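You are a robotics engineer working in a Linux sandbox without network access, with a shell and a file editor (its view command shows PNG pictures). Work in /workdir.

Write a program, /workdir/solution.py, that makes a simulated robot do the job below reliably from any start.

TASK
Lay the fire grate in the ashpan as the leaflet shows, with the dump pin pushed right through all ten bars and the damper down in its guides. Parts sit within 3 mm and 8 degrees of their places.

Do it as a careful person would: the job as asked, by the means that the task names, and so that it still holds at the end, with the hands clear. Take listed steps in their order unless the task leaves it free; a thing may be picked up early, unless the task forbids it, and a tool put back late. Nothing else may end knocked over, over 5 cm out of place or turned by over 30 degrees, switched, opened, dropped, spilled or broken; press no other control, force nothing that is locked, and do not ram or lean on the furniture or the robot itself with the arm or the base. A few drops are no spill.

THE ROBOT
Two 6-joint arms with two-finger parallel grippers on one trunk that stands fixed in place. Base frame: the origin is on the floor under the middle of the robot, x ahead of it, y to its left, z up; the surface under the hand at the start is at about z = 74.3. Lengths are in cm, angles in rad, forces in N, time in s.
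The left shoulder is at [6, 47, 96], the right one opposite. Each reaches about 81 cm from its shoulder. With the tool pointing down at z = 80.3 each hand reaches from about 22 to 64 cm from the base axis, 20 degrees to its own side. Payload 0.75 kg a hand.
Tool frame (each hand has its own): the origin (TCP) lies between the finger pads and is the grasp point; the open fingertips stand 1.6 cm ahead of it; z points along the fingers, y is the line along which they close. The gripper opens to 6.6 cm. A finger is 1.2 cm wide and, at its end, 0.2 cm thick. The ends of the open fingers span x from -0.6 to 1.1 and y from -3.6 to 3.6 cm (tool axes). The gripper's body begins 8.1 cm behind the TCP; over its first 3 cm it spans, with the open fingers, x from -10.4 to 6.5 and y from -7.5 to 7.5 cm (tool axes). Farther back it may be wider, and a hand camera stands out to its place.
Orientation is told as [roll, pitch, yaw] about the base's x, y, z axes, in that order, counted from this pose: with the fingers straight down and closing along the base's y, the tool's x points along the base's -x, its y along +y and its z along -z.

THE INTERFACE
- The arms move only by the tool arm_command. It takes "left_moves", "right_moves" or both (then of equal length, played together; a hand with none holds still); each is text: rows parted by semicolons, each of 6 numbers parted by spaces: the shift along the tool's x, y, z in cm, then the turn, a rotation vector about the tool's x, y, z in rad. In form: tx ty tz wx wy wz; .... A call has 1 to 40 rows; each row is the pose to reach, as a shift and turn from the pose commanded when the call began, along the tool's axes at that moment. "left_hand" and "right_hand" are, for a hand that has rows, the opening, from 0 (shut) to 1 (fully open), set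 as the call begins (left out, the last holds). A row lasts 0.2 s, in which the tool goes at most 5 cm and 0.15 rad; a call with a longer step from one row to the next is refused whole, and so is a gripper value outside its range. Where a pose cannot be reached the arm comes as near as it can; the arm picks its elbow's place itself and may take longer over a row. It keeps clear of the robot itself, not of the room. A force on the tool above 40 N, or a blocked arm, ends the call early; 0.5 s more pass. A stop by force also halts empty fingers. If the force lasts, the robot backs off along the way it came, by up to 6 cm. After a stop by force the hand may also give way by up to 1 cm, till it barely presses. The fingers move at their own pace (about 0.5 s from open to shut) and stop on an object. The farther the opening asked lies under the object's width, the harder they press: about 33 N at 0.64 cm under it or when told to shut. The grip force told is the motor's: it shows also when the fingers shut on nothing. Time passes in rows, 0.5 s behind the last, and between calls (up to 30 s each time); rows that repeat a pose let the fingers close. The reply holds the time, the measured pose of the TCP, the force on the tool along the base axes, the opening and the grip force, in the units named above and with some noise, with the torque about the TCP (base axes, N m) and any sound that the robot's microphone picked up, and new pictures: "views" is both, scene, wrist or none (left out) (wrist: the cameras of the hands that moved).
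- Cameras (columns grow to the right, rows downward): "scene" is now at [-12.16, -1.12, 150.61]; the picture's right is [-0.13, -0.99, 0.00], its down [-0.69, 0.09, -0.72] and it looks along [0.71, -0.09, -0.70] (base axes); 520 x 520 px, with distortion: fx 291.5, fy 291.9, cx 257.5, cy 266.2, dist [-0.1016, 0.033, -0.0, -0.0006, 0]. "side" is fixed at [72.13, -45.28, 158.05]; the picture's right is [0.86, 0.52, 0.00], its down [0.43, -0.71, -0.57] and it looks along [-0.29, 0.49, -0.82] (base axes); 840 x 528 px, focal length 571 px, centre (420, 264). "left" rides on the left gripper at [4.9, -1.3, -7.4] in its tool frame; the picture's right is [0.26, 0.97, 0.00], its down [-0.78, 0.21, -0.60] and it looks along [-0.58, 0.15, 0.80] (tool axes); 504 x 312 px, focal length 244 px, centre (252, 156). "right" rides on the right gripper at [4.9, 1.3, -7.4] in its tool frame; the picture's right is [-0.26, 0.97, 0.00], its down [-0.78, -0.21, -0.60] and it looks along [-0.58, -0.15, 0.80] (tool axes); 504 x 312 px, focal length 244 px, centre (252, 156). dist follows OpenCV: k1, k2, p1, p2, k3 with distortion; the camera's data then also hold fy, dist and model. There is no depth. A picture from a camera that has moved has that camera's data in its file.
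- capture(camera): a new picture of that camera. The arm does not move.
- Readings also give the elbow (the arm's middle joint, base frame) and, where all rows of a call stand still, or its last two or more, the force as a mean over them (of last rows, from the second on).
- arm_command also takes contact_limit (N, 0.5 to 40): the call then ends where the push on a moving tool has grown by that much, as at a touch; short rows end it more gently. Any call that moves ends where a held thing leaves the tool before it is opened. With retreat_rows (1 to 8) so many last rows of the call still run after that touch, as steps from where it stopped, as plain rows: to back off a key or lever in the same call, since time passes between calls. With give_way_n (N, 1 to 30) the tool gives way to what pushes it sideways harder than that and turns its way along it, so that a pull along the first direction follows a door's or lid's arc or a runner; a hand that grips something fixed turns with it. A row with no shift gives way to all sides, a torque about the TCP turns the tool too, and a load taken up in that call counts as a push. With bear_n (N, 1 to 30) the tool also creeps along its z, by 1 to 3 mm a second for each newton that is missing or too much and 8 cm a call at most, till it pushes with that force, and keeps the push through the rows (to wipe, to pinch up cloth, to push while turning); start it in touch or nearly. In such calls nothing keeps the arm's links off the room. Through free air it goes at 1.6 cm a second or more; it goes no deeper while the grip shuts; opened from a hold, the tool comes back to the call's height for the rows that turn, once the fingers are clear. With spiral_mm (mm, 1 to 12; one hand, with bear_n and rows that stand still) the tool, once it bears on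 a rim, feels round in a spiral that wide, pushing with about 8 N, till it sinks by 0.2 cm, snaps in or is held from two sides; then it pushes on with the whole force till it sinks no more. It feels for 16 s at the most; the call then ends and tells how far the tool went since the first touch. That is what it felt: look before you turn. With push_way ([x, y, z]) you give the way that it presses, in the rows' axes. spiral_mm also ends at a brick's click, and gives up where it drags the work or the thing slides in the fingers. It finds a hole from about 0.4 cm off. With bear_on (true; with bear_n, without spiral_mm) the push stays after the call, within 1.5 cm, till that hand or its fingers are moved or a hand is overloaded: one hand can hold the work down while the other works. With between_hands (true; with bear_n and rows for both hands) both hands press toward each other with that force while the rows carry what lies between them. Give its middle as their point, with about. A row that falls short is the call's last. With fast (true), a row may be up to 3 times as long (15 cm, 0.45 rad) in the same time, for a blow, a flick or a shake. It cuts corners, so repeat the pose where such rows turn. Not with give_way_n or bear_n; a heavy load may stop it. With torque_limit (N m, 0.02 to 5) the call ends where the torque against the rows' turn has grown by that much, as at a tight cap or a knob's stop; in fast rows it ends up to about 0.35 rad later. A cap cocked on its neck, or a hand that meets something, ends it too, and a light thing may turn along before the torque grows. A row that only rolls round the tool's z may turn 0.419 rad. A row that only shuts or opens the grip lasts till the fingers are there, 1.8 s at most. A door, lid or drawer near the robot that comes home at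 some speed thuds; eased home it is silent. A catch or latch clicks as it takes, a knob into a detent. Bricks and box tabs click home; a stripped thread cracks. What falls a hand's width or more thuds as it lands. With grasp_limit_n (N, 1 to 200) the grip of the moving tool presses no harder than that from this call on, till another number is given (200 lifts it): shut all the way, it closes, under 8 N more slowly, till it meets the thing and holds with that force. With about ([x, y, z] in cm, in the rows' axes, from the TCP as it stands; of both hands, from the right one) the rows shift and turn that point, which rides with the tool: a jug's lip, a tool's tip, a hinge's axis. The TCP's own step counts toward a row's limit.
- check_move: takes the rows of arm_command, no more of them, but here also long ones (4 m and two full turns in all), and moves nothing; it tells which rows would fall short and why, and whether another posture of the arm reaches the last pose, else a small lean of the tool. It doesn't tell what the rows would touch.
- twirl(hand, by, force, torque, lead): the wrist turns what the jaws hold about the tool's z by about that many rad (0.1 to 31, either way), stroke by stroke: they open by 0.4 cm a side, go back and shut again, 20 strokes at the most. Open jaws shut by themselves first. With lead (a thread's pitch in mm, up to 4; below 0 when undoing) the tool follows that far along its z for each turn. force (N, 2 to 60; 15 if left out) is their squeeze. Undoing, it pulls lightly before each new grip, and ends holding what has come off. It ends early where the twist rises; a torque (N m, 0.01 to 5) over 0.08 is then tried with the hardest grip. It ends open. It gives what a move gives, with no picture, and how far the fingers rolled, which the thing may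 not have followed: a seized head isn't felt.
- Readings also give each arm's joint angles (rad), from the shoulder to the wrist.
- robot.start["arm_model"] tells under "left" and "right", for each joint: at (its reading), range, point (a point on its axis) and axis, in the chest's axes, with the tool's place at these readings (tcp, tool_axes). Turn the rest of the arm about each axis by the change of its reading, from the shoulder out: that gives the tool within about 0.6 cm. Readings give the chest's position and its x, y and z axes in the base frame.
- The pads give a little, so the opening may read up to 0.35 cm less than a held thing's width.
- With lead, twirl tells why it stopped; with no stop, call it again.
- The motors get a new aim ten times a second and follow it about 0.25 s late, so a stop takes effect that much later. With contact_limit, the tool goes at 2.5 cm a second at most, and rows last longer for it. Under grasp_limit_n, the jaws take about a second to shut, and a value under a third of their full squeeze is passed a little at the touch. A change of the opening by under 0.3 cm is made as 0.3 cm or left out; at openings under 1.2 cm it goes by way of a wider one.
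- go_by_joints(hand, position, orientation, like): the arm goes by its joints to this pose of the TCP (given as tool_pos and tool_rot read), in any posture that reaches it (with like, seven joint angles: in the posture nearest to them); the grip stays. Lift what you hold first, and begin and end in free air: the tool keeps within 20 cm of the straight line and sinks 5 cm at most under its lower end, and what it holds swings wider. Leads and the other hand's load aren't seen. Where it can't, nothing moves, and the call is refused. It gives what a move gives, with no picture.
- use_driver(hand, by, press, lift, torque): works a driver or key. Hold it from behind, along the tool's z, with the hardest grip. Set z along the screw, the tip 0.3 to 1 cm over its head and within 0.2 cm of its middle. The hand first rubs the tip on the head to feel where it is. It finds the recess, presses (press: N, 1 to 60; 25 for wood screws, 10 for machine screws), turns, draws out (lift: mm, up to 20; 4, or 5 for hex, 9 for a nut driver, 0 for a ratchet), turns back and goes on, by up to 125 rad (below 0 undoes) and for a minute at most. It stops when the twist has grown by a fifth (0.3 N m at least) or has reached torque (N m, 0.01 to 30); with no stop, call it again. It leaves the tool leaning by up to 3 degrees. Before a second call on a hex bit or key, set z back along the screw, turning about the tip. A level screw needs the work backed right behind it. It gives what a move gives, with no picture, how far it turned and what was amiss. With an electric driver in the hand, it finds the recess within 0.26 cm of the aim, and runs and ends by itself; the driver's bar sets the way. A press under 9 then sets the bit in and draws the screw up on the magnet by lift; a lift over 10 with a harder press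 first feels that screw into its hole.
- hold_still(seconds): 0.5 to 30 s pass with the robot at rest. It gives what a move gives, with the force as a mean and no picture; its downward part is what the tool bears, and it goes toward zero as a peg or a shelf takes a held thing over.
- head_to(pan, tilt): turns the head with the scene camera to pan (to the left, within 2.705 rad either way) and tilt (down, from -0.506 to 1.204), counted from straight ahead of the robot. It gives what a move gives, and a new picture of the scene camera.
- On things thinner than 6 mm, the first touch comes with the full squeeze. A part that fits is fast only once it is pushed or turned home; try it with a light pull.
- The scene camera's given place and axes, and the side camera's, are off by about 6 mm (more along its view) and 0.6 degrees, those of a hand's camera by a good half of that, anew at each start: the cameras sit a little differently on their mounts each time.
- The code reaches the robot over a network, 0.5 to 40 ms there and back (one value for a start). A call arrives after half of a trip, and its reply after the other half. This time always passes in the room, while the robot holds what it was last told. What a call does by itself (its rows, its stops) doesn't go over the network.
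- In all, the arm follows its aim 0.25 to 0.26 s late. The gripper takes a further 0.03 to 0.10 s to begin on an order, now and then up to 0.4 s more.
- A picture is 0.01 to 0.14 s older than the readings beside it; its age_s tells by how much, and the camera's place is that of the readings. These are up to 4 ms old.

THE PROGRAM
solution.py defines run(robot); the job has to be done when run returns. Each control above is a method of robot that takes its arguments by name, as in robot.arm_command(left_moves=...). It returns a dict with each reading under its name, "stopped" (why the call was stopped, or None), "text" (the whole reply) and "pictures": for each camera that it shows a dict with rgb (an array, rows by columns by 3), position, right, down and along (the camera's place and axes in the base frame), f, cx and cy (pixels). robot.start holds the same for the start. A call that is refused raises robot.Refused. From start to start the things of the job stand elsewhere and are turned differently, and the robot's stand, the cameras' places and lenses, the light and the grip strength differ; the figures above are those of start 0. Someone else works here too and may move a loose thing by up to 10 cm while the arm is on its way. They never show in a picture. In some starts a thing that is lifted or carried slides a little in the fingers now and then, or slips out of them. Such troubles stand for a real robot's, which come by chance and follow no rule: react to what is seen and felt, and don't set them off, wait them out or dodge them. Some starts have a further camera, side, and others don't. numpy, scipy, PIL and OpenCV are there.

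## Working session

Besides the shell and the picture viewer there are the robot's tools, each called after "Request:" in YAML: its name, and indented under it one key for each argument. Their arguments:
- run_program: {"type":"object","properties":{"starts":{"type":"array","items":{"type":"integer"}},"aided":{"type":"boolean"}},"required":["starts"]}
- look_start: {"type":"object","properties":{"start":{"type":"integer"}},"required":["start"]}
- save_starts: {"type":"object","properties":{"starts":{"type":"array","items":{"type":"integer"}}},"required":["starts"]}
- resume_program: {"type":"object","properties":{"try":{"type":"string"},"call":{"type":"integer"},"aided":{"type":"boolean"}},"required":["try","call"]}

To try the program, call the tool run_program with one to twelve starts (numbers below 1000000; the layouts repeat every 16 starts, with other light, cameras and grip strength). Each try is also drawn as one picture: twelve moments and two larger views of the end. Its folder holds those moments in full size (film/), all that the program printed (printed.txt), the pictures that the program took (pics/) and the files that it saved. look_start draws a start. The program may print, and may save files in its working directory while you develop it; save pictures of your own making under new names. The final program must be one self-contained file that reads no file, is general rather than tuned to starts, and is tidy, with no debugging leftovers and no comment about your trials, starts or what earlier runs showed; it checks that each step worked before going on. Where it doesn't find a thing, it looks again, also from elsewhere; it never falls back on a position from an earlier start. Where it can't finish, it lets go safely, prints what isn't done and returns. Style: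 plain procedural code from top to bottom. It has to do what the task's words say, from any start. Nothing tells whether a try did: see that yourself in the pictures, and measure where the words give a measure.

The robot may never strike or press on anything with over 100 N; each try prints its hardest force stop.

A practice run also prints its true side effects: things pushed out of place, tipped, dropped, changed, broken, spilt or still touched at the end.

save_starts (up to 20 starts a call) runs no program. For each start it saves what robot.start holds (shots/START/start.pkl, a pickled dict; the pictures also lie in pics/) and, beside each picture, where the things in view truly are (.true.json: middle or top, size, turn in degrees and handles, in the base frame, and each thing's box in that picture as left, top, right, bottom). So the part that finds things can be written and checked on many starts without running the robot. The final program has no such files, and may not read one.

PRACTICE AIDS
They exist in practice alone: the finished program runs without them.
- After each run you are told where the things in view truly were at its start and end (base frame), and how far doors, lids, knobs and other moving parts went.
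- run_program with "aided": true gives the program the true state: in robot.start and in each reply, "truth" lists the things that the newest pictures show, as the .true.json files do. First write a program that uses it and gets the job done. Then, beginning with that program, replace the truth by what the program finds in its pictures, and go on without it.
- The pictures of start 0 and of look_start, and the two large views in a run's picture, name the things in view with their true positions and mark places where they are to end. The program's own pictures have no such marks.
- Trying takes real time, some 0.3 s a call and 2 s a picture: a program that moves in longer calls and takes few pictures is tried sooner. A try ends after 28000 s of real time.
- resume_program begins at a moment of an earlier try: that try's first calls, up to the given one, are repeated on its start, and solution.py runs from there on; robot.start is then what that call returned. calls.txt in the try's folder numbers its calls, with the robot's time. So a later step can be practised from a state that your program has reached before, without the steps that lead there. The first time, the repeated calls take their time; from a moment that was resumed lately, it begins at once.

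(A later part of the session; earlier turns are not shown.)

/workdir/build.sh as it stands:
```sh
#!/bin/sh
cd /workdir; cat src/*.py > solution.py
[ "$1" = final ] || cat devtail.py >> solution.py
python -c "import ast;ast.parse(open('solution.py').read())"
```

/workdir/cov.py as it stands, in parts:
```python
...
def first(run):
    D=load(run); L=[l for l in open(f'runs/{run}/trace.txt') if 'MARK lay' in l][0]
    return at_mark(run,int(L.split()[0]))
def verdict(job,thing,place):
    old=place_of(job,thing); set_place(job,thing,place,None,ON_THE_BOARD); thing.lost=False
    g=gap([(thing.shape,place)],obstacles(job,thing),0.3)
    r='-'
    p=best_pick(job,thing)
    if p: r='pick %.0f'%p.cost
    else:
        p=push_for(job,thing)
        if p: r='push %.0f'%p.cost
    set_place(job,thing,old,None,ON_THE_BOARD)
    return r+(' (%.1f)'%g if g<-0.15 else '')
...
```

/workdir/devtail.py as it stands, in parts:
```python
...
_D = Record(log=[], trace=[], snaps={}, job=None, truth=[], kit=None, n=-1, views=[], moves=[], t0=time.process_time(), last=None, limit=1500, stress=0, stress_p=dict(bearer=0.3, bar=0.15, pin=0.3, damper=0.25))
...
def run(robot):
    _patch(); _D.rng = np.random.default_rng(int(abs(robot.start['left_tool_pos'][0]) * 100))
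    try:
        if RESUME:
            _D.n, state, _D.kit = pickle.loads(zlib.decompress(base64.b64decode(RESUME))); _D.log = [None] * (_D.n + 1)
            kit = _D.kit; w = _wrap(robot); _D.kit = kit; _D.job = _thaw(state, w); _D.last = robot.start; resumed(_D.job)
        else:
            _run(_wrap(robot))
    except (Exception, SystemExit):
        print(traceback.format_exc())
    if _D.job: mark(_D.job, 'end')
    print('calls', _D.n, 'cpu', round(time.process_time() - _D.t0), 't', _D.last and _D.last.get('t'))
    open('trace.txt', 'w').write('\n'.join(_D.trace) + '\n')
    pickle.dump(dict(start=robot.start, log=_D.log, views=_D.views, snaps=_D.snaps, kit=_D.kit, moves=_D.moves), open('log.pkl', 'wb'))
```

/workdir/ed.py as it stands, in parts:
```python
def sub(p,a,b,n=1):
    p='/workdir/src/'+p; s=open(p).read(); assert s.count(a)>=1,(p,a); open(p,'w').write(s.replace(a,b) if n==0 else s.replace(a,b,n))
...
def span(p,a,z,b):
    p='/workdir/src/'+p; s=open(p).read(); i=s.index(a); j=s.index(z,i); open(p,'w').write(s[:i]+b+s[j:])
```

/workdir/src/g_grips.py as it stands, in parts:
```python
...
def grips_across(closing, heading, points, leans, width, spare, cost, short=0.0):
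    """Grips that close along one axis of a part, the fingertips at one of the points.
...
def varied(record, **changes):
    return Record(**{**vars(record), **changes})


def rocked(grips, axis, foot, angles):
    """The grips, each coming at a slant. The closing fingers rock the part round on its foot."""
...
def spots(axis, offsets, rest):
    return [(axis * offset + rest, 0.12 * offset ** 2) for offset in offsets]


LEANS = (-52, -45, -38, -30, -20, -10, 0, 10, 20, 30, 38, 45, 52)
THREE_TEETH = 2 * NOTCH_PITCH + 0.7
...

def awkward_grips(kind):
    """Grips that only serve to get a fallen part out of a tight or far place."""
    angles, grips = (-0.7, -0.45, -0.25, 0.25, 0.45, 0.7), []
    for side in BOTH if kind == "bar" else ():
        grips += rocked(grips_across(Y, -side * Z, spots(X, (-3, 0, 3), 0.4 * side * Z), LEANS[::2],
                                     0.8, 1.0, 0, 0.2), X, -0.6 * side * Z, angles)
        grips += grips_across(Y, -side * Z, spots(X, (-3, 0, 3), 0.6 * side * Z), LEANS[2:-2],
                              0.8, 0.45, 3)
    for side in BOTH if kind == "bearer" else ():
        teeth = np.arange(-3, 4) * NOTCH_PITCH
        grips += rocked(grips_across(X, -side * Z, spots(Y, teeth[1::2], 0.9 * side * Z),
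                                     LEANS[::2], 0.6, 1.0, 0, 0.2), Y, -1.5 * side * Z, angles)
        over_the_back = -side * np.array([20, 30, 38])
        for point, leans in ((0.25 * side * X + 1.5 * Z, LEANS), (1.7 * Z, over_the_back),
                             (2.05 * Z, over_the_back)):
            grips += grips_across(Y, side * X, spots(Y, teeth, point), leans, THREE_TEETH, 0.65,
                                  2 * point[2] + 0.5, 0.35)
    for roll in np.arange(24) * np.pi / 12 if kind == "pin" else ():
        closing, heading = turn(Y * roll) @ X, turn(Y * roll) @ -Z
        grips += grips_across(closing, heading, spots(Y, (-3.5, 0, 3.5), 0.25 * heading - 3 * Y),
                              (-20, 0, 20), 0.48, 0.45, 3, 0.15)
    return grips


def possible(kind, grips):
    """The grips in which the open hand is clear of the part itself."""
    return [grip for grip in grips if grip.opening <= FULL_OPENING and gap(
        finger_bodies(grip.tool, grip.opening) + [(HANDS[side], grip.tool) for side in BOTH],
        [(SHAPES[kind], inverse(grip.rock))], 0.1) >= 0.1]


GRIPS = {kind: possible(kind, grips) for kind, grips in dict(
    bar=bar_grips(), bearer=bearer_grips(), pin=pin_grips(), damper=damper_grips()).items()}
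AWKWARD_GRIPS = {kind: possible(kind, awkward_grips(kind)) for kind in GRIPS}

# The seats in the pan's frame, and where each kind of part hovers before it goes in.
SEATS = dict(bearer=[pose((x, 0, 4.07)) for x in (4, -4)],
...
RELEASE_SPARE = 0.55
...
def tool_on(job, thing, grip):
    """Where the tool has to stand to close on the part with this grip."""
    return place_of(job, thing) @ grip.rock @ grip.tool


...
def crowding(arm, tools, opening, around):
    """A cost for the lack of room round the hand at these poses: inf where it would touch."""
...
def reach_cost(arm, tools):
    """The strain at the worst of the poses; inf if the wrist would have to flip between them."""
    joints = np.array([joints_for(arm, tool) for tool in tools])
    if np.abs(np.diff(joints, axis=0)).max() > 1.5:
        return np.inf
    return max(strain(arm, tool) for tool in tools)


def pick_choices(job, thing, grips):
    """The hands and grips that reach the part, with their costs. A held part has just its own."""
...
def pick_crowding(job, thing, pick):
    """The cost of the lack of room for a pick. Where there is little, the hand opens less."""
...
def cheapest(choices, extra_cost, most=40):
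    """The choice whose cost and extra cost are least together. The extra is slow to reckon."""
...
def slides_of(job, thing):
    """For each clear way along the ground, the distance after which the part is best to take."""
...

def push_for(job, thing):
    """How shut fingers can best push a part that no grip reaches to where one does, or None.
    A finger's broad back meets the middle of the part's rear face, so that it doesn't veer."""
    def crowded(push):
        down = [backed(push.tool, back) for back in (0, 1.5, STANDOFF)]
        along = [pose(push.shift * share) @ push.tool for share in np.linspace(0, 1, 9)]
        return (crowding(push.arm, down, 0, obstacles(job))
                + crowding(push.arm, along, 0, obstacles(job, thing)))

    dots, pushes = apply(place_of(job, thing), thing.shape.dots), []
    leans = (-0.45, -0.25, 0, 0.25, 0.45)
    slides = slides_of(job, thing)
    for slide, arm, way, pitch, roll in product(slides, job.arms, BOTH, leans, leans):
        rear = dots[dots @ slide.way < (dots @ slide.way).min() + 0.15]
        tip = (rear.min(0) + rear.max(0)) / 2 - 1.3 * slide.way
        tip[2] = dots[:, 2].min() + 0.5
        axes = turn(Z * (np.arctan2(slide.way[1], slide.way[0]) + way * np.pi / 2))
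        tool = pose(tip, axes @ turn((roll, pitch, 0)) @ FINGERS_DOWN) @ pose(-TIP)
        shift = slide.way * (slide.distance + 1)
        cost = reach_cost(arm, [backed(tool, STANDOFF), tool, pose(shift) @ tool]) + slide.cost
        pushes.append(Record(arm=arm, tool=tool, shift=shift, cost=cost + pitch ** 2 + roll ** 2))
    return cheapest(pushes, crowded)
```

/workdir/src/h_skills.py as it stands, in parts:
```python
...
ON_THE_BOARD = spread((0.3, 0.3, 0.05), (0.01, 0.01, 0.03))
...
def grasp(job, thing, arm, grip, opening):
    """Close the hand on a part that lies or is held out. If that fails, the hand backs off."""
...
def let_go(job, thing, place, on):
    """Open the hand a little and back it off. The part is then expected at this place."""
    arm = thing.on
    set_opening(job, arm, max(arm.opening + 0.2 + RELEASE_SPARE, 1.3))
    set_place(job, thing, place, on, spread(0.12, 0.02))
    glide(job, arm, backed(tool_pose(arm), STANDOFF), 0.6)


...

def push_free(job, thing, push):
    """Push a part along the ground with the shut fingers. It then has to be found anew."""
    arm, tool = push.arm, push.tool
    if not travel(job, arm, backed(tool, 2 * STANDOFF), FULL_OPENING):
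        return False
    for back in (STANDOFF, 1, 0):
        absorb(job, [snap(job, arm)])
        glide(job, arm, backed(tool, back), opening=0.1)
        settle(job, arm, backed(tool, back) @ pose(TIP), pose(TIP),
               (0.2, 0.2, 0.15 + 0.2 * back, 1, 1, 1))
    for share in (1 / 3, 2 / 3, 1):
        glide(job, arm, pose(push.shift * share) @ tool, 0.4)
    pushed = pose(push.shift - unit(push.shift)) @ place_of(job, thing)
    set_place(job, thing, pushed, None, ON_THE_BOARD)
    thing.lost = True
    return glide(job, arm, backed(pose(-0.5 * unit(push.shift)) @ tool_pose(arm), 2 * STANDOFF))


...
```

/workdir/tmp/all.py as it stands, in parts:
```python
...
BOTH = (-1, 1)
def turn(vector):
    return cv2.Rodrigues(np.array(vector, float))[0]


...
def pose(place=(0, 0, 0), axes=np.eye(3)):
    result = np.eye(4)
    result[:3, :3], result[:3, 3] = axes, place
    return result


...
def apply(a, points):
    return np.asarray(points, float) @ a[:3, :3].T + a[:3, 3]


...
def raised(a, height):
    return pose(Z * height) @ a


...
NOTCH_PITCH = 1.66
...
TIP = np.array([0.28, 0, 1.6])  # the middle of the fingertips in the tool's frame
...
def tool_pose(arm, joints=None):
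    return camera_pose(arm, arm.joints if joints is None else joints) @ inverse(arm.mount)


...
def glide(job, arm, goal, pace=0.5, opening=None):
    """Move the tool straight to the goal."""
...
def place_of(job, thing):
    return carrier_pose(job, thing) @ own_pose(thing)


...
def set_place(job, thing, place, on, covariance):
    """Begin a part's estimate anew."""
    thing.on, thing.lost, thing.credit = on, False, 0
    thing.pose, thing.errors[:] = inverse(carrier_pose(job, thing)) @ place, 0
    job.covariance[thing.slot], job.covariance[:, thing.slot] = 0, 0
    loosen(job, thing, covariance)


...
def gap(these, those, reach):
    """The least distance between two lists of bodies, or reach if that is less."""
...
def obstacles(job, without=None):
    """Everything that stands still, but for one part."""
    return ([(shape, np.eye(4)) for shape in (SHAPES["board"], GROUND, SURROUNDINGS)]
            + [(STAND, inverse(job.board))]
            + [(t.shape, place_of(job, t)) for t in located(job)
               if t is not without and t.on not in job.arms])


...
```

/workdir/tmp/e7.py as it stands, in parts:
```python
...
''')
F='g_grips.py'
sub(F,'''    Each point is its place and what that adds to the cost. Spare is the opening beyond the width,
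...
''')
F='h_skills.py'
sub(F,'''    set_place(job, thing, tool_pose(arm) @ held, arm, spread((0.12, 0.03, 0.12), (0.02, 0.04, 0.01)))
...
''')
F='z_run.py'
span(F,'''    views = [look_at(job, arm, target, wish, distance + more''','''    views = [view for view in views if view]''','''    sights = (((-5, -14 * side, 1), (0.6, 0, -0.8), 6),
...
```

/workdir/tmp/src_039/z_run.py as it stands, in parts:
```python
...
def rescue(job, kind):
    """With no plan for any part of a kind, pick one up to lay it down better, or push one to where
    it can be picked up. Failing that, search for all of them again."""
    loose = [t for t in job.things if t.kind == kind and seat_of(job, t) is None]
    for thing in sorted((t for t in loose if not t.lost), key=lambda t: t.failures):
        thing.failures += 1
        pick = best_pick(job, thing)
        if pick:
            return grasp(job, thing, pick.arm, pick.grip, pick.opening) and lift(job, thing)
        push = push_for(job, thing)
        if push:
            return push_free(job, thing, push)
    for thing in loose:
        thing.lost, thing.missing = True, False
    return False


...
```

View /workdir/tmp/m.png

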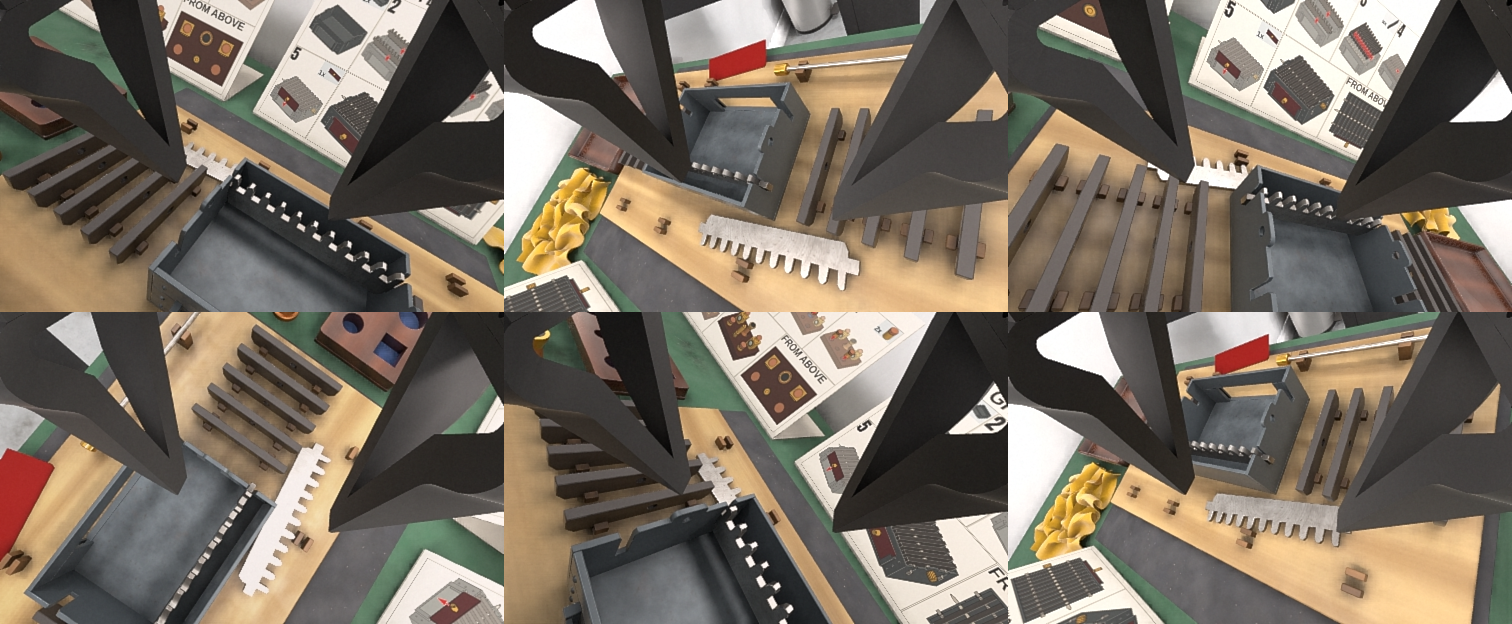

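```bash
cd /workdir; cp -r src tmp/src_043; cat > tmp/e1.py <<'E'
import sys; sys.path.insert(0,'/workdir')
from ed import *
span('g_grips.py','''        grips += rocked(grips_across(X, -side * Z, spots(Y, teeth[1::2], 0.9 * side * Z),''','''    for roll in np.arange(24) * np.pi / 12 if kind == "pin"''','''        grips += rocked(grips_across(X, -side * Z, spots(Y, teeth[1::2], 0.9 * side * Z),
                                     LEANS[::2], 0.6, 1.0, 0, 0.2), Y, -1.5 * side * Z, angles)
        grips += flat_teeth_grips(side, teeth)
''')
sub('g_grips.py','''def awkward_grips(kind):''','''def flat_teeth_grips(side, offsets):
    """Grips on three teeth of a bearer that lies on this side."""
    over_the_back = -side * np.array([20, 30, 38])
    return [grip for point, leans in ((0.25 * side * X + 1.5 * Z, LEANS), (1.7 * Z, over_the_back),
                                      (2.05 * Z, over_the_back))
            for grip in grips_across(Y, side * X, spots(Y, offsets, point), leans, THREE_TEETH,
                                     0.65, 2 * point[2] + 0.5, 0.35)]


def end_grips(kind):
    """Grips near the ends of a flat bearer. They wouldn't carry it, but serve to drag it."""
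    grips = []
    for side, end in product(BOTH, BOTH) if kind == "bearer" else ():
        grips += flat_teeth_grips(side, [4 * end * NOTCH_PITCH])
        for along, width in ((3 * NOTCH_PITCH, 3.8), (4 * NOTCH_PITCH, 3.8), (9.3, 1.1)):
            grips += grips_across(Z, side * X, [(0.15 * side * X + end * along * Y, 0)], LEANS,
                                  width, 1.0, 8, 0.4)
    return grips


def awkward_grips(kind):''')
sub('g_grips.py','''AWKWARD_GRIPS = {kind: possible(kind, awkward_grips(kind)) for kind in GRIPS}
''','''AWKWARD_GRIPS = {kind: possible(kind, awkward_grips(kind)) for kind in GRIPS}
END_GRIPS = {kind: possible(kind, end_grips(kind)) for kind in GRIPS}
''')
sub('g_grips.py','''def push_for(job, thing):''','''def drag_for(job, thing, slides):
    """How a hand can best drag a part by its end along one of the slides, or None."""
    def crowded(drag):
        tool = raised(tool_on(job, thing, drag.grip), 0.4)
        along = [pose(drag.shift * share) @ tool for share in np.linspace(0, 1, 9)]
        return (pick_crowding(job, thing, drag) + reach_cost(drag.arm, along)
                + crowding(drag.arm, along, drag.grip.width + RELEASE_SPARE, obstacles(job, thing)))

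    return cheapest([varied(pick, shift=slide.way * slide.distance, cost=pick.cost + slide.cost)
                     for pick in pick_choices(job, thing, END_GRIPS[thing.kind])
                     for slide in slides], crowded)


def push_for(job, thing, slides):''')
sub('g_grips.py','''    slides = slides_of(job, thing)
    for slide''','''    for slide''')
sub('g_grips.py','''    """How shut fingers can best push a part that no grip reaches to where one does, or None.''','''    """How shut fingers can best push a part along one of the slides, or None.''')
sub('h_skills.py','''def push_free(job, thing, push):''','''def drag_free(job, thing, drag):
    """Drag a part along the ground by its end. It then has to be found anew."""
    if not grasp(job, thing, drag.arm, drag.grip, drag.opening):
        return False
    tool = tool_pose(drag.arm)
    for shift in (0.4 * Z, drag.shift + 0.4 * Z, drag.shift + 0.1 * Z):
        glide(job, drag.arm, pose(shift) @ tool, 0.4)
    let_go(job, thing, place_of(job, thing), None)
    thing.lost = True
    return not drag.arm.halted


def push_free(job, thing, push):''')
sub('z_run.py','''        push = push_for(job, thing)
        if push:
            return push_free(job, thing, push)
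''','''        slides = slides_of(job, thing)
        for way_for, free in ((drag_for, drag_free), (push_for, push_free)):
            way = way_for(job, thing, slides)
            if way:
                return free(job, thing, way)
''')
sub('z_run.py','''    """With no plan for any part of a kind, pick one up to lay it down better, or push one to where
    it can be picked up. Failing that, search for all of them again."""''','''    """With no plan for any part of a kind, pick one up to lay it down better, or slide one to
    where it can be picked up. Failing that, search for all of them again."""''')
E
python tmp/e1.py; sed -i 's/        p=push_for(job,thing)/        S=slides_of(job,thing); p=drag_for(job,thing,S)\n        if p: r="drag %.0f"%p.cost\n        p=None if p else push_for(job,thing,S)/' cov.py
cat > v2.py <<'E'
exec(open('cov.py').read().split('for run in')[0])
job=first('039_start75'); t=job.things[2]
place=pose((9.4,8.7,0.3),turn(Z*0.122)@turn(Y*np.pi/2))
set_place(job,t,place,None,ON_THE_BOARD)
picks=pick_choices(job,t,END_GRIPS['bearer']); print(len(END_GRIPS['bearer']),len(picks))
for p in sorted(picks,key=lambda p:p.cost)[:30]: print(p.arm.name,round(p.cost,1),round(pick_crowding(job,t,p),1),'w',p.grip.width,'head',p.grip.tool[:3,2],'close',p.grip.tool[:3,1],'tip',apply(p.grip.tool,TIP))
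print(verdict(job,t,place))
E
python v2.py
```

```text
336 27
left 8.4 inf w 1.1 head [ 0.866 -0.5    0.   ] close [ 0.  0. -1.] tip [0.15 9.3  0.  ]
left 8.5 inf w 1.1 head [ 0.788 -0.616  0.   ] close [0. 0. 1.] tip [0.15 9.3  0.  ]
left 8.5 inf w 1.1 head [ 0.788 -0.616  0.   ] close [ 0.  0. -1.] tip [0.15 9.3  0.  ]
left 8.5 inf w 1.1 head [ 0.866 -0.5    0.   ] close [0. 0. 1.] tip [0.15 9.3  0.  ]
left 8.5 inf w 3.8 head [ 0.788 -0.616  0.   ] close [ 0.  0. -1.] tip [0.15 6.64 0.  ]
left 8.6 inf w 1.1 head [ 0.707 -0.707  0.   ] close [ 0.  0. -1.] tip [0.15 9.3  0.  ]
left 8.6 inf w 3.8 head [ 0.707 -0.707  0.   ] close [ 0.  0. -1.] tip [0.15 6.64 0.  ]
left 8.6 inf w 3.8 head [ 0.707 -0.707  0.   ] close [0. 0. 1.] tip [0.15 6.64 0.  ]
left 8.6 inf w 3.8 head [ 0.707 -0.707  0.   ] close [ 0.  0. -1.] tip [0.15 4.98 0.  ]
left 8.6 inf w 1.1 head [ 0.707 -0.707  0.   ] close [0. 0. 1.] tip [0.15 9.3  0.  ]
left 8.7 inf w 1.1 head [ 0.616 -0.788  0.   ] close [ 0.  0. -1.] tip [0.15 9.3  0.  ]
left 8.7 inf w 3.8 head [ 0.616 -0.788  0.   ] close [ 0.  0. -1.] tip [0.15 6.64 0.  ]
left 8.7 inf w 3.8 head [ 0.616 -0.788  0.   ] close [ 0.  0. -1.] tip [0.15 4.98 0.  ]
left 8.7 inf w 3.8 head [ 0.788 -0.616  0.   ] close [0. 0. 1.] tip [0.15 6.64 0.  ]
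left 8.8 inf w 3.8 head [ 0.616 -0.788  0.   ] close [0. 0. 1.] tip [0.15 4.98 0.  ]
left 8.8 inf w 3.8 head [ 0.616 -0.788  0.   ] close [0. 0. 1.] tip [0.15 6.64 0.  ]
left 8.8 inf w 1.1 head [ 0.616 -0.788  0.   ] close [0. 0. 1.] tip [0.15 9.3  0.  ]
left 8.8 inf w 3.8 head [ 0.707 -0.707  0.   ] close [0. 0. 1.] tip [0.15 4.98 0.  ]
left 9.1 inf w 3.8 head [ 0.788 -0.616  0.   ] close [ 0.  0. -1.] tip [0.15 4.98 0.  ]
left 9.2 inf w 3.8 head [ 0.866 -0.5    0.   ] close [ 0.  0. -1.] tip [0.15 6.64 0.  ]
left 9.3 inf w 3.8 head [ 0.788 -0.616  0.   ] close [0. 0. 1.] tip [0.15 4.98 0.  ]
left 9.4 inf w 3.8 head [ 0.866 -0.5    0.   ] close [0. 0. 1.] tip [0.15 6.64 0.  ]
left 9.5 inf w 1.1 head [ 0.94  -0.342  0.   ] close [ 0.  0. -1.] tip [0.15 9.3  0.  ]
left 9.7 inf w 1.1 head [ 0.94  -0.342  0.   ] close [0. 0. 1.] tip [0.15 9.3  0.  ]
left 10.2 inf w 3.8 head [ 0.866 -0.5    0.   ] close [ 0.  0. -1.] tip [0.15 4.98 0.  ]
left 10.7 0.8 w 4.02 head [0.866 0.    0.5  ] close [0. 1. 0.] tip [0.   6.64 1.7 ]
left 11.5 0.4 w 4.02 head [0.866 0.    0.5  ] close [0. 1. 0.] tip [0.   6.64 2.05]
drag 21
```

```bash
cd /workdir; cat > cov2.py <<'E'
exec(open('cov.py').read().split('for run in')[0])
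for run in sys.argv[1:]:
    job=first(run); rng=np.random.default_rng(1); out=[]; bad=[]
    while len(out)<22:
        t=job.things[1+len(out)%2]; side=np.sign(place_of(job,t)[1,3])
        x=rng.choice([rng.uniform(8.3,10),rng.uniform(14.8,16.2)],p=[0.6,0.4]); y=side*rng.uniform(4,17); yaw=rng.normal(0,0.12); a=rng.choice([-1,1])
        place=pose((x,y,0.3),turn(Z*yaw)@turn(Y*a*np.pi/2))
        if gap([(t.shape,raised(place,0.05))],obstacles(job,t),0.3)<0: continue
        v=verdict(job,t,place); out.append(v.split()[0])
        if v[0]=='-' or v.startswith('push'): bad.append('(%.1f %.1f %d %+d %s)'%(x,y,np.degrees(yaw),a,v))
    print(run,job.board[:2,3],{k:out.count(k) for k in set(out)},*bad,flush=True)
E
(timeout 570 python cov2.py 039_start64 039_start70 > tmp/c1.txt 2>&1 & timeout 570 python cov2.py 039_start75 039_start68 > tmp/c2.txt 2>&1; wait); cat tmp/c1.txt tmp/c2.txt
```

```text
039_start64 [45.  -0.5] {'-': 2, 'pick': 19, 'drag': 1} (15.7 4.5 -3 +1 -) (9.8 4.3 6 -1 -)
039_start70 [45.5 -5. ] {'-': 2, 'pick': 17, 'drag': 3} (15.7 4.5 -3 +1 -) (15.5 7.8 -1 +1 -)
039_start75 [48.5 -4.5] {'drag': 2, '-': 5, 'pick': 15} (15.7 4.5 -3 +1 -) (9.8 4.3 6 -1 -) (15.4 9.9 4 -1 -) (15.5 7.8 -1 +1 -) (8.9 9.0 0 +1 -)
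039_start68 [55.5  6. ] {'-': 15, 'pick': 7} (9.7 -4.4 0 -1 -) (16.2 -13.4 -1 +1 -) (15.7 4.5 -3 +1 -) (15.7 -11.7 0 -1 -) (15.7 -16.5 1 -1 -) (9.8 4.3 6 -1 -) (16.0 -12.6 5 +1 -) (15.4 9.9 4 -1 -) (15.5 -7.8 -1 +1 -) (16.2 13.0 -1 +1 -) (15.4 -6.6 13 +1 -) (8.9 9.0 0 +1 -) (15.5 -7.7 -8 +1 -) (16.1 -14.4 -2 +1 -) (15.3 -9.4 -4 -1 -)
```

```bash
cd /workdir; ./build.sh; awk 'length>100' src/*.py; grep -c drag_free solution.py
```

```text
2
```

Request:
run_program:
  starts: [91]

```text
start 91: the program ran to its end; ended at 833 s after 511 calls; force stops 0; side effects: none; picture: runs/044_start91/film.png
truly, at the start (base frame, cm): notched bearer middle [63.5, 8.5, 77.4], turned -90.0 degrees; notched bearer middle [63.5, -18.5, 77.4], turned -90.0 degrees; fire bar middle [51.0, 7.8, 76.7], turned -90.0 degrees; fire bar middle [51.0, 10.7, 76.7], turned -90.0 degrees; fire bar middle [51.0, 13.6, 76.7], turned -90.0 degrees; fire bar middle [51.0, 16.5, 76.7], turned -90.0 degrees; fire bar middle [51.0, 19.4, 76.7], turned -90.0 degrees; fire bar middle [51.0, -17.8, 76.7], turned -90.0 degrees; fire bar middle [51.0, -20.7, 76.7], turned -90.0 degrees; fire bar middle [51.0, -23.6, 76.7], turned -90.0 degrees; fire bar middle [51.0, -26.5, 76.7], turned -90.0 degrees; fire bar middle [51.0, -29.4, 76.7], turned -90.0 degrees; damper middle [34.8, -12.5, 75.4], turned -79.0 degrees; dump pin middle [38.4, 8.5, 77.2], turned 0.0 degrees; grease cup middle [37.5, 26.5, 75.8], turned -90.0 degrees; safety valve middle [45.5, 26.5, 76.9], turned -90.0 degrees
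truly, at the end (base frame, cm): notched bearer middle [47.0, -5.0, 79.6], turned -90.0 degrees; notched bearer middle [55.0, -5.0, 79.6], turned -90.0 degrees; fire bar middle [51.0, -4.2, 81.3], turned -89.0 degrees; fire bar middle [51.0, -2.5, 81.3], turned -89.0 degrees; fire bar middle [51.2, -0.9, 81.3], turned -89.0 degrees; fire bar middle [51.0, 0.8, 81.3], turned -89.0 degrees; fire bar middle [51.1, 2.5, 81.3], turned -89.0 degrees; fire bar middle [51.1, -5.8, 81.3], turned -89.0 degrees; fire bar middle [51.2, -7.5, 81.3], turned -90.0 degrees; fire bar middle [51.1, -9.1, 81.3], turned -89.0 degrees; fire bar middle [51.1, -10.8, 81.3], turned -90.0 degrees; fire bar middle [51.0, -12.4, 81.3], turned -89.0 degrees; damper middle [43.0, -4.9, 78.2], turned -90.0 degrees; dump pin middle [51.1, -4.9, 81.2], turned -180.0 degrees; engine lamp middle [37.3, 40.0, 77.3], turned -90.0 degrees; grease cup middle [37.5, 33.5, 75.8], turned -90.0 degrees
26 41 search damper 14 True [-15.87  -7.41   0.85   0.12  -1.2    0.18] 
457 471 hand_over damper 14 True
The grate is laid, the pin pushed through and the damper down.
calls 510 cpu 221 t 833.0
```

```bash
cd /workdir; python - <<'E'
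import cv2,numpy as np
ims=[cv2.imread('runs/043_start91/pics/%s_left.png'%n)[::-1,::-1] for n in ('101','104','111')]
cv2.imwrite('tmp/m.png',np.hstack(ims))
E
sed -n '76,100p' runs/043_start91/calls.txt | tr '\n' ';'; echo; tail -3 runs/043_start91/calls.txt; grep -n "bearer 2" -A14 runs/044_start91/trace.txt | sed -n '1,24p' | cut -c1-170
```

```text
76 171.9 s arm_command;77 173.9 s arm_command;78 173.9 s capture;79 173.9 s capture;80 180.1 s arm_command;81 181.2 s arm_command;82 185.2 s arm_command;83 185.2 s capture;84 187.2 s arm_command;85 188.4 s arm_command;86 188.4 s capture;87 190.3 s arm_command;88 191.4 s arm_command;89 192.6 s arm_command;90 194.1 s arm_command;91 196.4 s arm_command;92 196.5 s capture;93 199.7 s arm_command;94 200.4 s go_by_joints;95 203.4 s arm_command;96 208.8 s arm_command;97 210.5 s arm_command;98 211.3 s go_by_joints;99 216.3 s arm_command;100 217.5 s arm_command;
159 454.2 s capture
160 475.4 s arm_command
161 478.5 s arm_command
100:68 MARK lay bearer 2 seat [-4.   0.   4.1] left -> left cost 4.3 cpu 47
101-70 r lay/park/go_to 22 tip [-24.6  -34.94  25.07] miss [ 0.15  0.16 -0.19] [ 3  7  1  2 -9 -1] o 4.83 t 164.2 
102-71 l grasp/travel/go_to 18 tip [10.6  16.93  5.19] miss [ 0.02 -0.1   0.14] [  2  -3   4 -11  -5  13] o 4.69 t 168.8 
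103-72 l lay/grasp/spot LOOK 72 #48  [ 0.03 -0.02 -0.01] 2:73/314 11:80/21
104-73 l lay/grasp/glide 3 tip [11.44 16.75  4.16] miss [ 0.17  0.08 -0.09] [ -3   6 -10   6   3 -13] o 4.69 t 170.7 
105-74 l lay/grasp/spot LOOK 74 #49  [-0.    0.01  0.  ] 2:78/312 11:76/26
106-75 l lay/grasp/glide 4 tip [12.52 16.79  2.98] miss [-0.03  0.05 -0.02] [ 0  0 -1  3  4 -4] o 4.69 t 172.8 
107-76 l assemble/lay/grasp open 0 -> 4.08 force 33.3
108:76 MARK lift bearer 2 cpu 48
109-77 l lay/lift/glide 7 tip [12.65 16.95  6.54] miss [ 0.03 -0.17  0.57] [ 3 -9  3 -8 -1 15] o 4.05 t 176.7 
110-78 l lift/holding/spot LOOK 78 #50  [-0.01 -0.02  0.01] 2:81/306
111:78       held bearer 2 at [12.474 13.619  5.041  0.014 -0.022 -0.003] change [ 0.123 -0.006  0.257 -0.005 -0.026 -0.   ] 
112:78 RESULT lift bearer 2 True
113-79 l carry/travel/go_to 13 tip [-3.78  3.81  9.93] miss [-0.05 -0.46  0.59] [  4  -2 -14   1   2  -7] o 4.05 t 181.2 
114-80 r post_watcher/travel/go_to 14 tip [-12.26 -11.56  14.74] miss [0.32 0.06 0.28] [ -8   5 -14   7  15  -8] o 6.6 t 185.0 
115-82 rl line_up/holding/spot LOOK 81 #51  [-0.04 -0.01 -0.01] [-0.   -0.03  0.01] 0:89/432 1:87/113 2:79/417 3:100/57 4:93/72 5:95/65 8:97/44 9:98/69 10:98/71 11:98/60 
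116:82       held bearer 2 at [-3.884  0.353  8.554  0.004 -0.036  0.01 ] change [-0.036  0.001  0.008 -0.001 -0.039  0.001] 
117-83 l line_up/steer/glide 3 tip [-3.77  2.74  9.36] miss [-0.03  0.61 -0.56] [-4 -2 19  0  3  5] o 4.05 t 187.7 
118-84 l line_up/steer/settle 1 tip [-3.81  3.37  9.05] miss [-0.   -0.06 -0.2 ] [ 2  6 -4 -5  0 -1] o 4.05 t 188.8 
119-85 l line_up/steer/settle 1 tip [-3.82  3.5   8.81] miss [-0.   -0.09  0.07] [ 0 -1 -1  3 -3 -5] o 4.05 t 189.9 
120-86 l line_up/steer/settle 1 tip [-3.76  3.35  8.65] miss [-0.02  0.    0.19] [ 1 -8 11 -6 -7 11] o 4.05 t 191.1 
121-87 l line_up/steer/settle 1 tip [-3.65  3.28  8.71] miss [-0.11  0.07 -0.06] [  1   0   1   2   5 -10] o 4.05 t 192.3 
122-88 l line_up/steer/settle 1 tip [-3.77  3.2   8.58] miss [0.   0.04 0.05] [ 0 -3  4  0 -2  3] o 4.05 t 193.4 
123-89 l line_up/steer/settle 1 tip [-3.83  3.32  8.48] miss [ 0.04 -0.05  0.08] [ 2  2 -4 -8  3 10] o 4.05 t 194.6 
```

View /workdir/tmp/m.png

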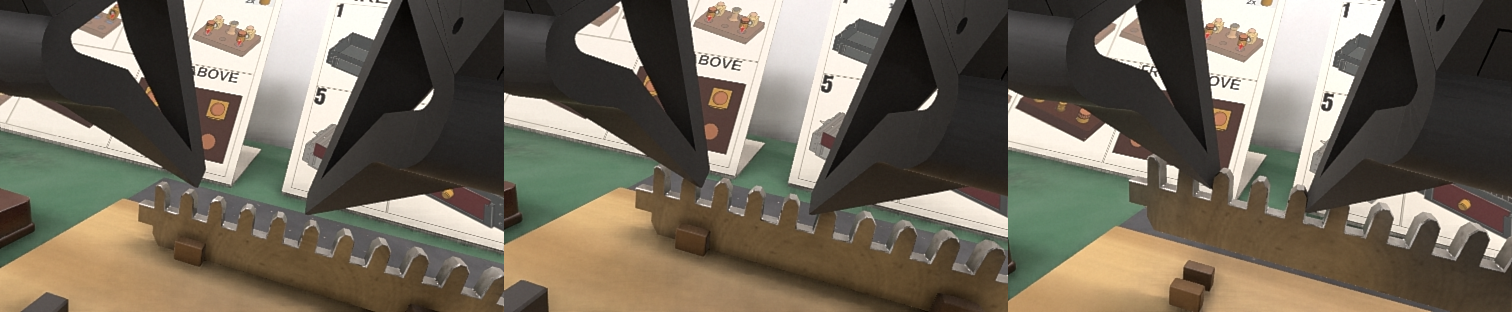

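Request:
resume_program:
  try: "043_start91"
  call: 161

```text
start 91: the program ran to its end; ended at 478 s after 0 calls; force stops 0; side effects: none; picture: runs/045_start91/film.png
truly, at the start (base frame, cm): notched bearer middle [63.5, 8.5, 77.4], turned -90.0 degrees; notched bearer middle [63.5, -18.5, 77.4], turned -90.0 degrees; fire bar middle [51.0, 7.8, 76.7], turned -90.0 degrees; fire bar middle [51.0, 10.7, 76.7], turned -90.0 degrees; fire bar middle [51.0, 13.6, 76.7], turned -90.0 degrees; fire bar middle [51.0, 16.5, 76.7], turned -90.0 degrees; fire bar middle [51.0, 19.4, 76.7], turned -90.0 degrees; fire bar middle [51.0, -17.8, 76.7], turned -90.0 degrees; fire bar middle [51.0, -20.7, 76.7], turned -90.0 degrees; fire bar middle [51.0, -23.6, 76.7], turned -90.0 degrees; fire bar middle [51.0, -26.5, 76.7], turned -90.0 degrees; fire bar middle [51.0, -29.4, 76.7], turned -90.0 degrees; damper middle [34.8, -12.5, 75.4], turned -79.0 degrees; dump pin middle [38.4, 8.5, 77.2], turned 0.0 degrees; grease cup middle [37.5, 26.5, 75.8], turned -90.0 degrees; safety valve middle [45.5, 26.5, 76.9], turned -90.0 degrees
truly, at the end (base frame, cm): notched bearer middle [60.4, 3.7, 75.8], turned -83.0 degrees; notched bearer middle [55.0, -5.0, 79.6], turned -90.0 degrees; fire bar middle [51.0, 7.8, 76.7], turned -90.0 degrees; fire bar middle [51.0, 10.7, 76.7], turned -90.0 degrees; fire bar middle [51.0, 13.6, 76.7], turned -90.0 degrees; fire bar middle [51.0, 16.5, 76.7], turned -90.0 degrees; fire bar middle [51.0, 19.4, 76.7], turned -90.0 degrees; fire bar middle [51.0, -17.8, 76.7], turned -90.0 degrees; fire bar middle [51.0, -20.7, 76.7], turned -90.0 degrees; fire bar middle [51.0, -23.6, 76.7], turned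 -90.0 degrees; fire bar middle [51.0, -26.5, 76.7], turned -90.0 degrees; fire bar middle [51.0, -29.4, 76.7], turned -90.0 degrees; damper middle [34.8, -12.5, 75.4], turned -79.0 degrees; dump pin middle [38.4, 8.5, 77.2], turned 0.0 degrees; engine lamp middle [37.3, 40.0, 77.3], turned -90.0 degrees; grease cup middle [37.5, 33.5, 75.8], turned -90.0 degrees
Traceback (most recent call last):
  File "solution.py", line 2514, in run
    _run(_wrap(robot))
    ~~~~^^^^^^^^^^^^^^
  File "solution.py", line 2385, in run
    job = new_job(robot)
  File "solution.py", line 2450, in _new_job
    def _new_job(robot): _D.job = _nj(robot); return _D.job
                                  ~~~^^^^^^^
  File "solution.py", line 923, in new_job
    told = view_of(robot.start["pictures"][arm.name]).told
                   ~~~~~~~~~~~~~~~~~~~~~~~^^^^^^^^^^
KeyError: 'right'

calls -1 cpu 0 t None
```

```bash
cd /workdir; cat > tmp/r2.py <<'E'

_run0 = run
def run(robot):
    _D.limit = 190
    start = dict(robot.start); start['pictures'] = {n: robot.capture(camera=n)['pictures'][n] for n in ('left', 'right')}
    _run0(Record(start=start, Refused=robot.Refused, **{n: getattr(robot, n) for n in ('arm_command', 'capture', 'head_to', 'go_by_joints', 'hold_still', 'check_move')}))
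E
./build.sh; sed -i 's/print(traceback.format_exc())/print(traceback.format_exc()[-300:])/' solution.py; cat tmp/r2.py >> solution.py
```

```text
(no output)
```

Request:
resume_program:
  try: "043_start91"
  call: 161

```text
start 91: the program ran to its end; ended at 1059 s after 193 calls; force stops 9, the hardest at 40 N; side effects: none; picture: runs/046_start91/film.png
truly, at the start (base frame, cm): notched bearer middle [63.5, 8.5, 77.4], turned -90.0 degrees; notched bearer middle [63.5, -18.5, 77.4], turned -90.0 degrees; fire bar middle [51.0, 7.8, 76.7], turned -90.0 degrees; fire bar middle [51.0, 10.7, 76.7], turned -90.0 degrees; fire bar middle [51.0, 13.6, 76.7], turned -90.0 degrees; fire bar middle [51.0, 16.5, 76.7], turned -90.0 degrees; fire bar middle [51.0, 19.4, 76.7], turned -90.0 degrees; fire bar middle [51.0, -17.8, 76.7], turned -90.0 degrees; fire bar middle [51.0, -20.7, 76.7], turned -90.0 degrees; fire bar middle [51.0, -23.6, 76.7], turned -90.0 degrees; fire bar middle [51.0, -26.5, 76.7], turned -90.0 degrees; fire bar middle [51.0, -29.4, 76.7], turned -90.0 degrees; damper middle [34.8, -12.5, 75.4], turned -79.0 degrees; dump pin middle [38.4, 8.5, 77.2], turned 0.0 degrees; grease cup middle [37.5, 26.5, 75.8], turned -90.0 degrees; safety valve middle [45.5, 26.5, 76.9], turned -90.0 degrees
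truly, at the end (base frame, cm): notched bearer middle [48.7, -0.4, 82.0], turned -172.0 degrees; notched bearer middle [55.0, -5.0, 79.6], turned -90.0 degrees; fire bar middle [51.0, 7.8, 76.7], turned -90.0 degrees; fire bar middle [51.0, 10.7, 76.7], turned -90.0 degrees; fire bar middle [50.8, 13.6, 76.7], turned -89.0 degrees; fire bar middle [50.5, 16.5, 76.7], turned -89.0 degrees; fire bar middle [51.0, 19.4, 76.7], turned -90.0 degrees; fire bar middle [51.0, -17.8, 76.7], turned -90.0 degrees; fire bar middle [51.0, -20.7, 76.7], turned -90.0 degrees; fire bar middle [51.0, -23.6, 76.7], turned -90.0 degrees; fire bar middle [51.0, -26.5, 76.7], turned -90.0 degrees; fire bar middle [51.0, -29.4, 76.7], turned -90.0 degrees; damper middle [34.9, -12.5, 75.4], turned -79.0 degrees; dump pin middle [38.4, 8.5, 77.2], turned 0.0 degrees; ashpan middle [50.7, -5.0, 79.0], turned -90.0 degrees; grate kit board middle [51.0, -5.0, 75.9], turned -90.0 degrees
26 45 search bearer 1 True [ 4.   -0.05  4.11  0.   -0.01  0.  ] 
45 55 search bearer 2 True [ 9.42  8.71  0.28 -2.13 -0.14 -2.17] 
55 70 search damper 14 True [-15.86  -7.41   0.85   0.12  -1.2    0.18] 
70 82 rescue bearer True
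82 105 search bearer 2 True [ 8.86 13.21  0.27 -2.14 -0.13 -2.18] 
105 114 rescue bearer True
115 119 set_down bearer 2 True
119 142 search bearer 2 True [ 9.62 14.59  0.26  2.19 -0.    2.25] 
142 154 rescue bearer True
155 173 hand_over bearer 2 False
155 173 lay bearer 2 False
178 178 search bearer 2 False
178 178 rescue bearer False
184 184 search bearer 2 False
184 184 rescue bearer False
^^^^^^^^^^^^^^^^^^^^^^^^^^^^^^^^^^^^^^^^^^^^^^^^^^^^^^^^^^^^
        like=np.insert(arm.command, 2, 0).tolist()))
        ^^^^^^^^^^^^^^^^^^^^^^^^^^^^^^^^^^^^^^^^^^^
  File "solution.py", line 2434, in call
    if _D.n > _D.limit: raise SystemExit
                        ^^^^^^^^^^^^^^^^
SystemExit

calls 191 cpu 165 t 1059.0
```

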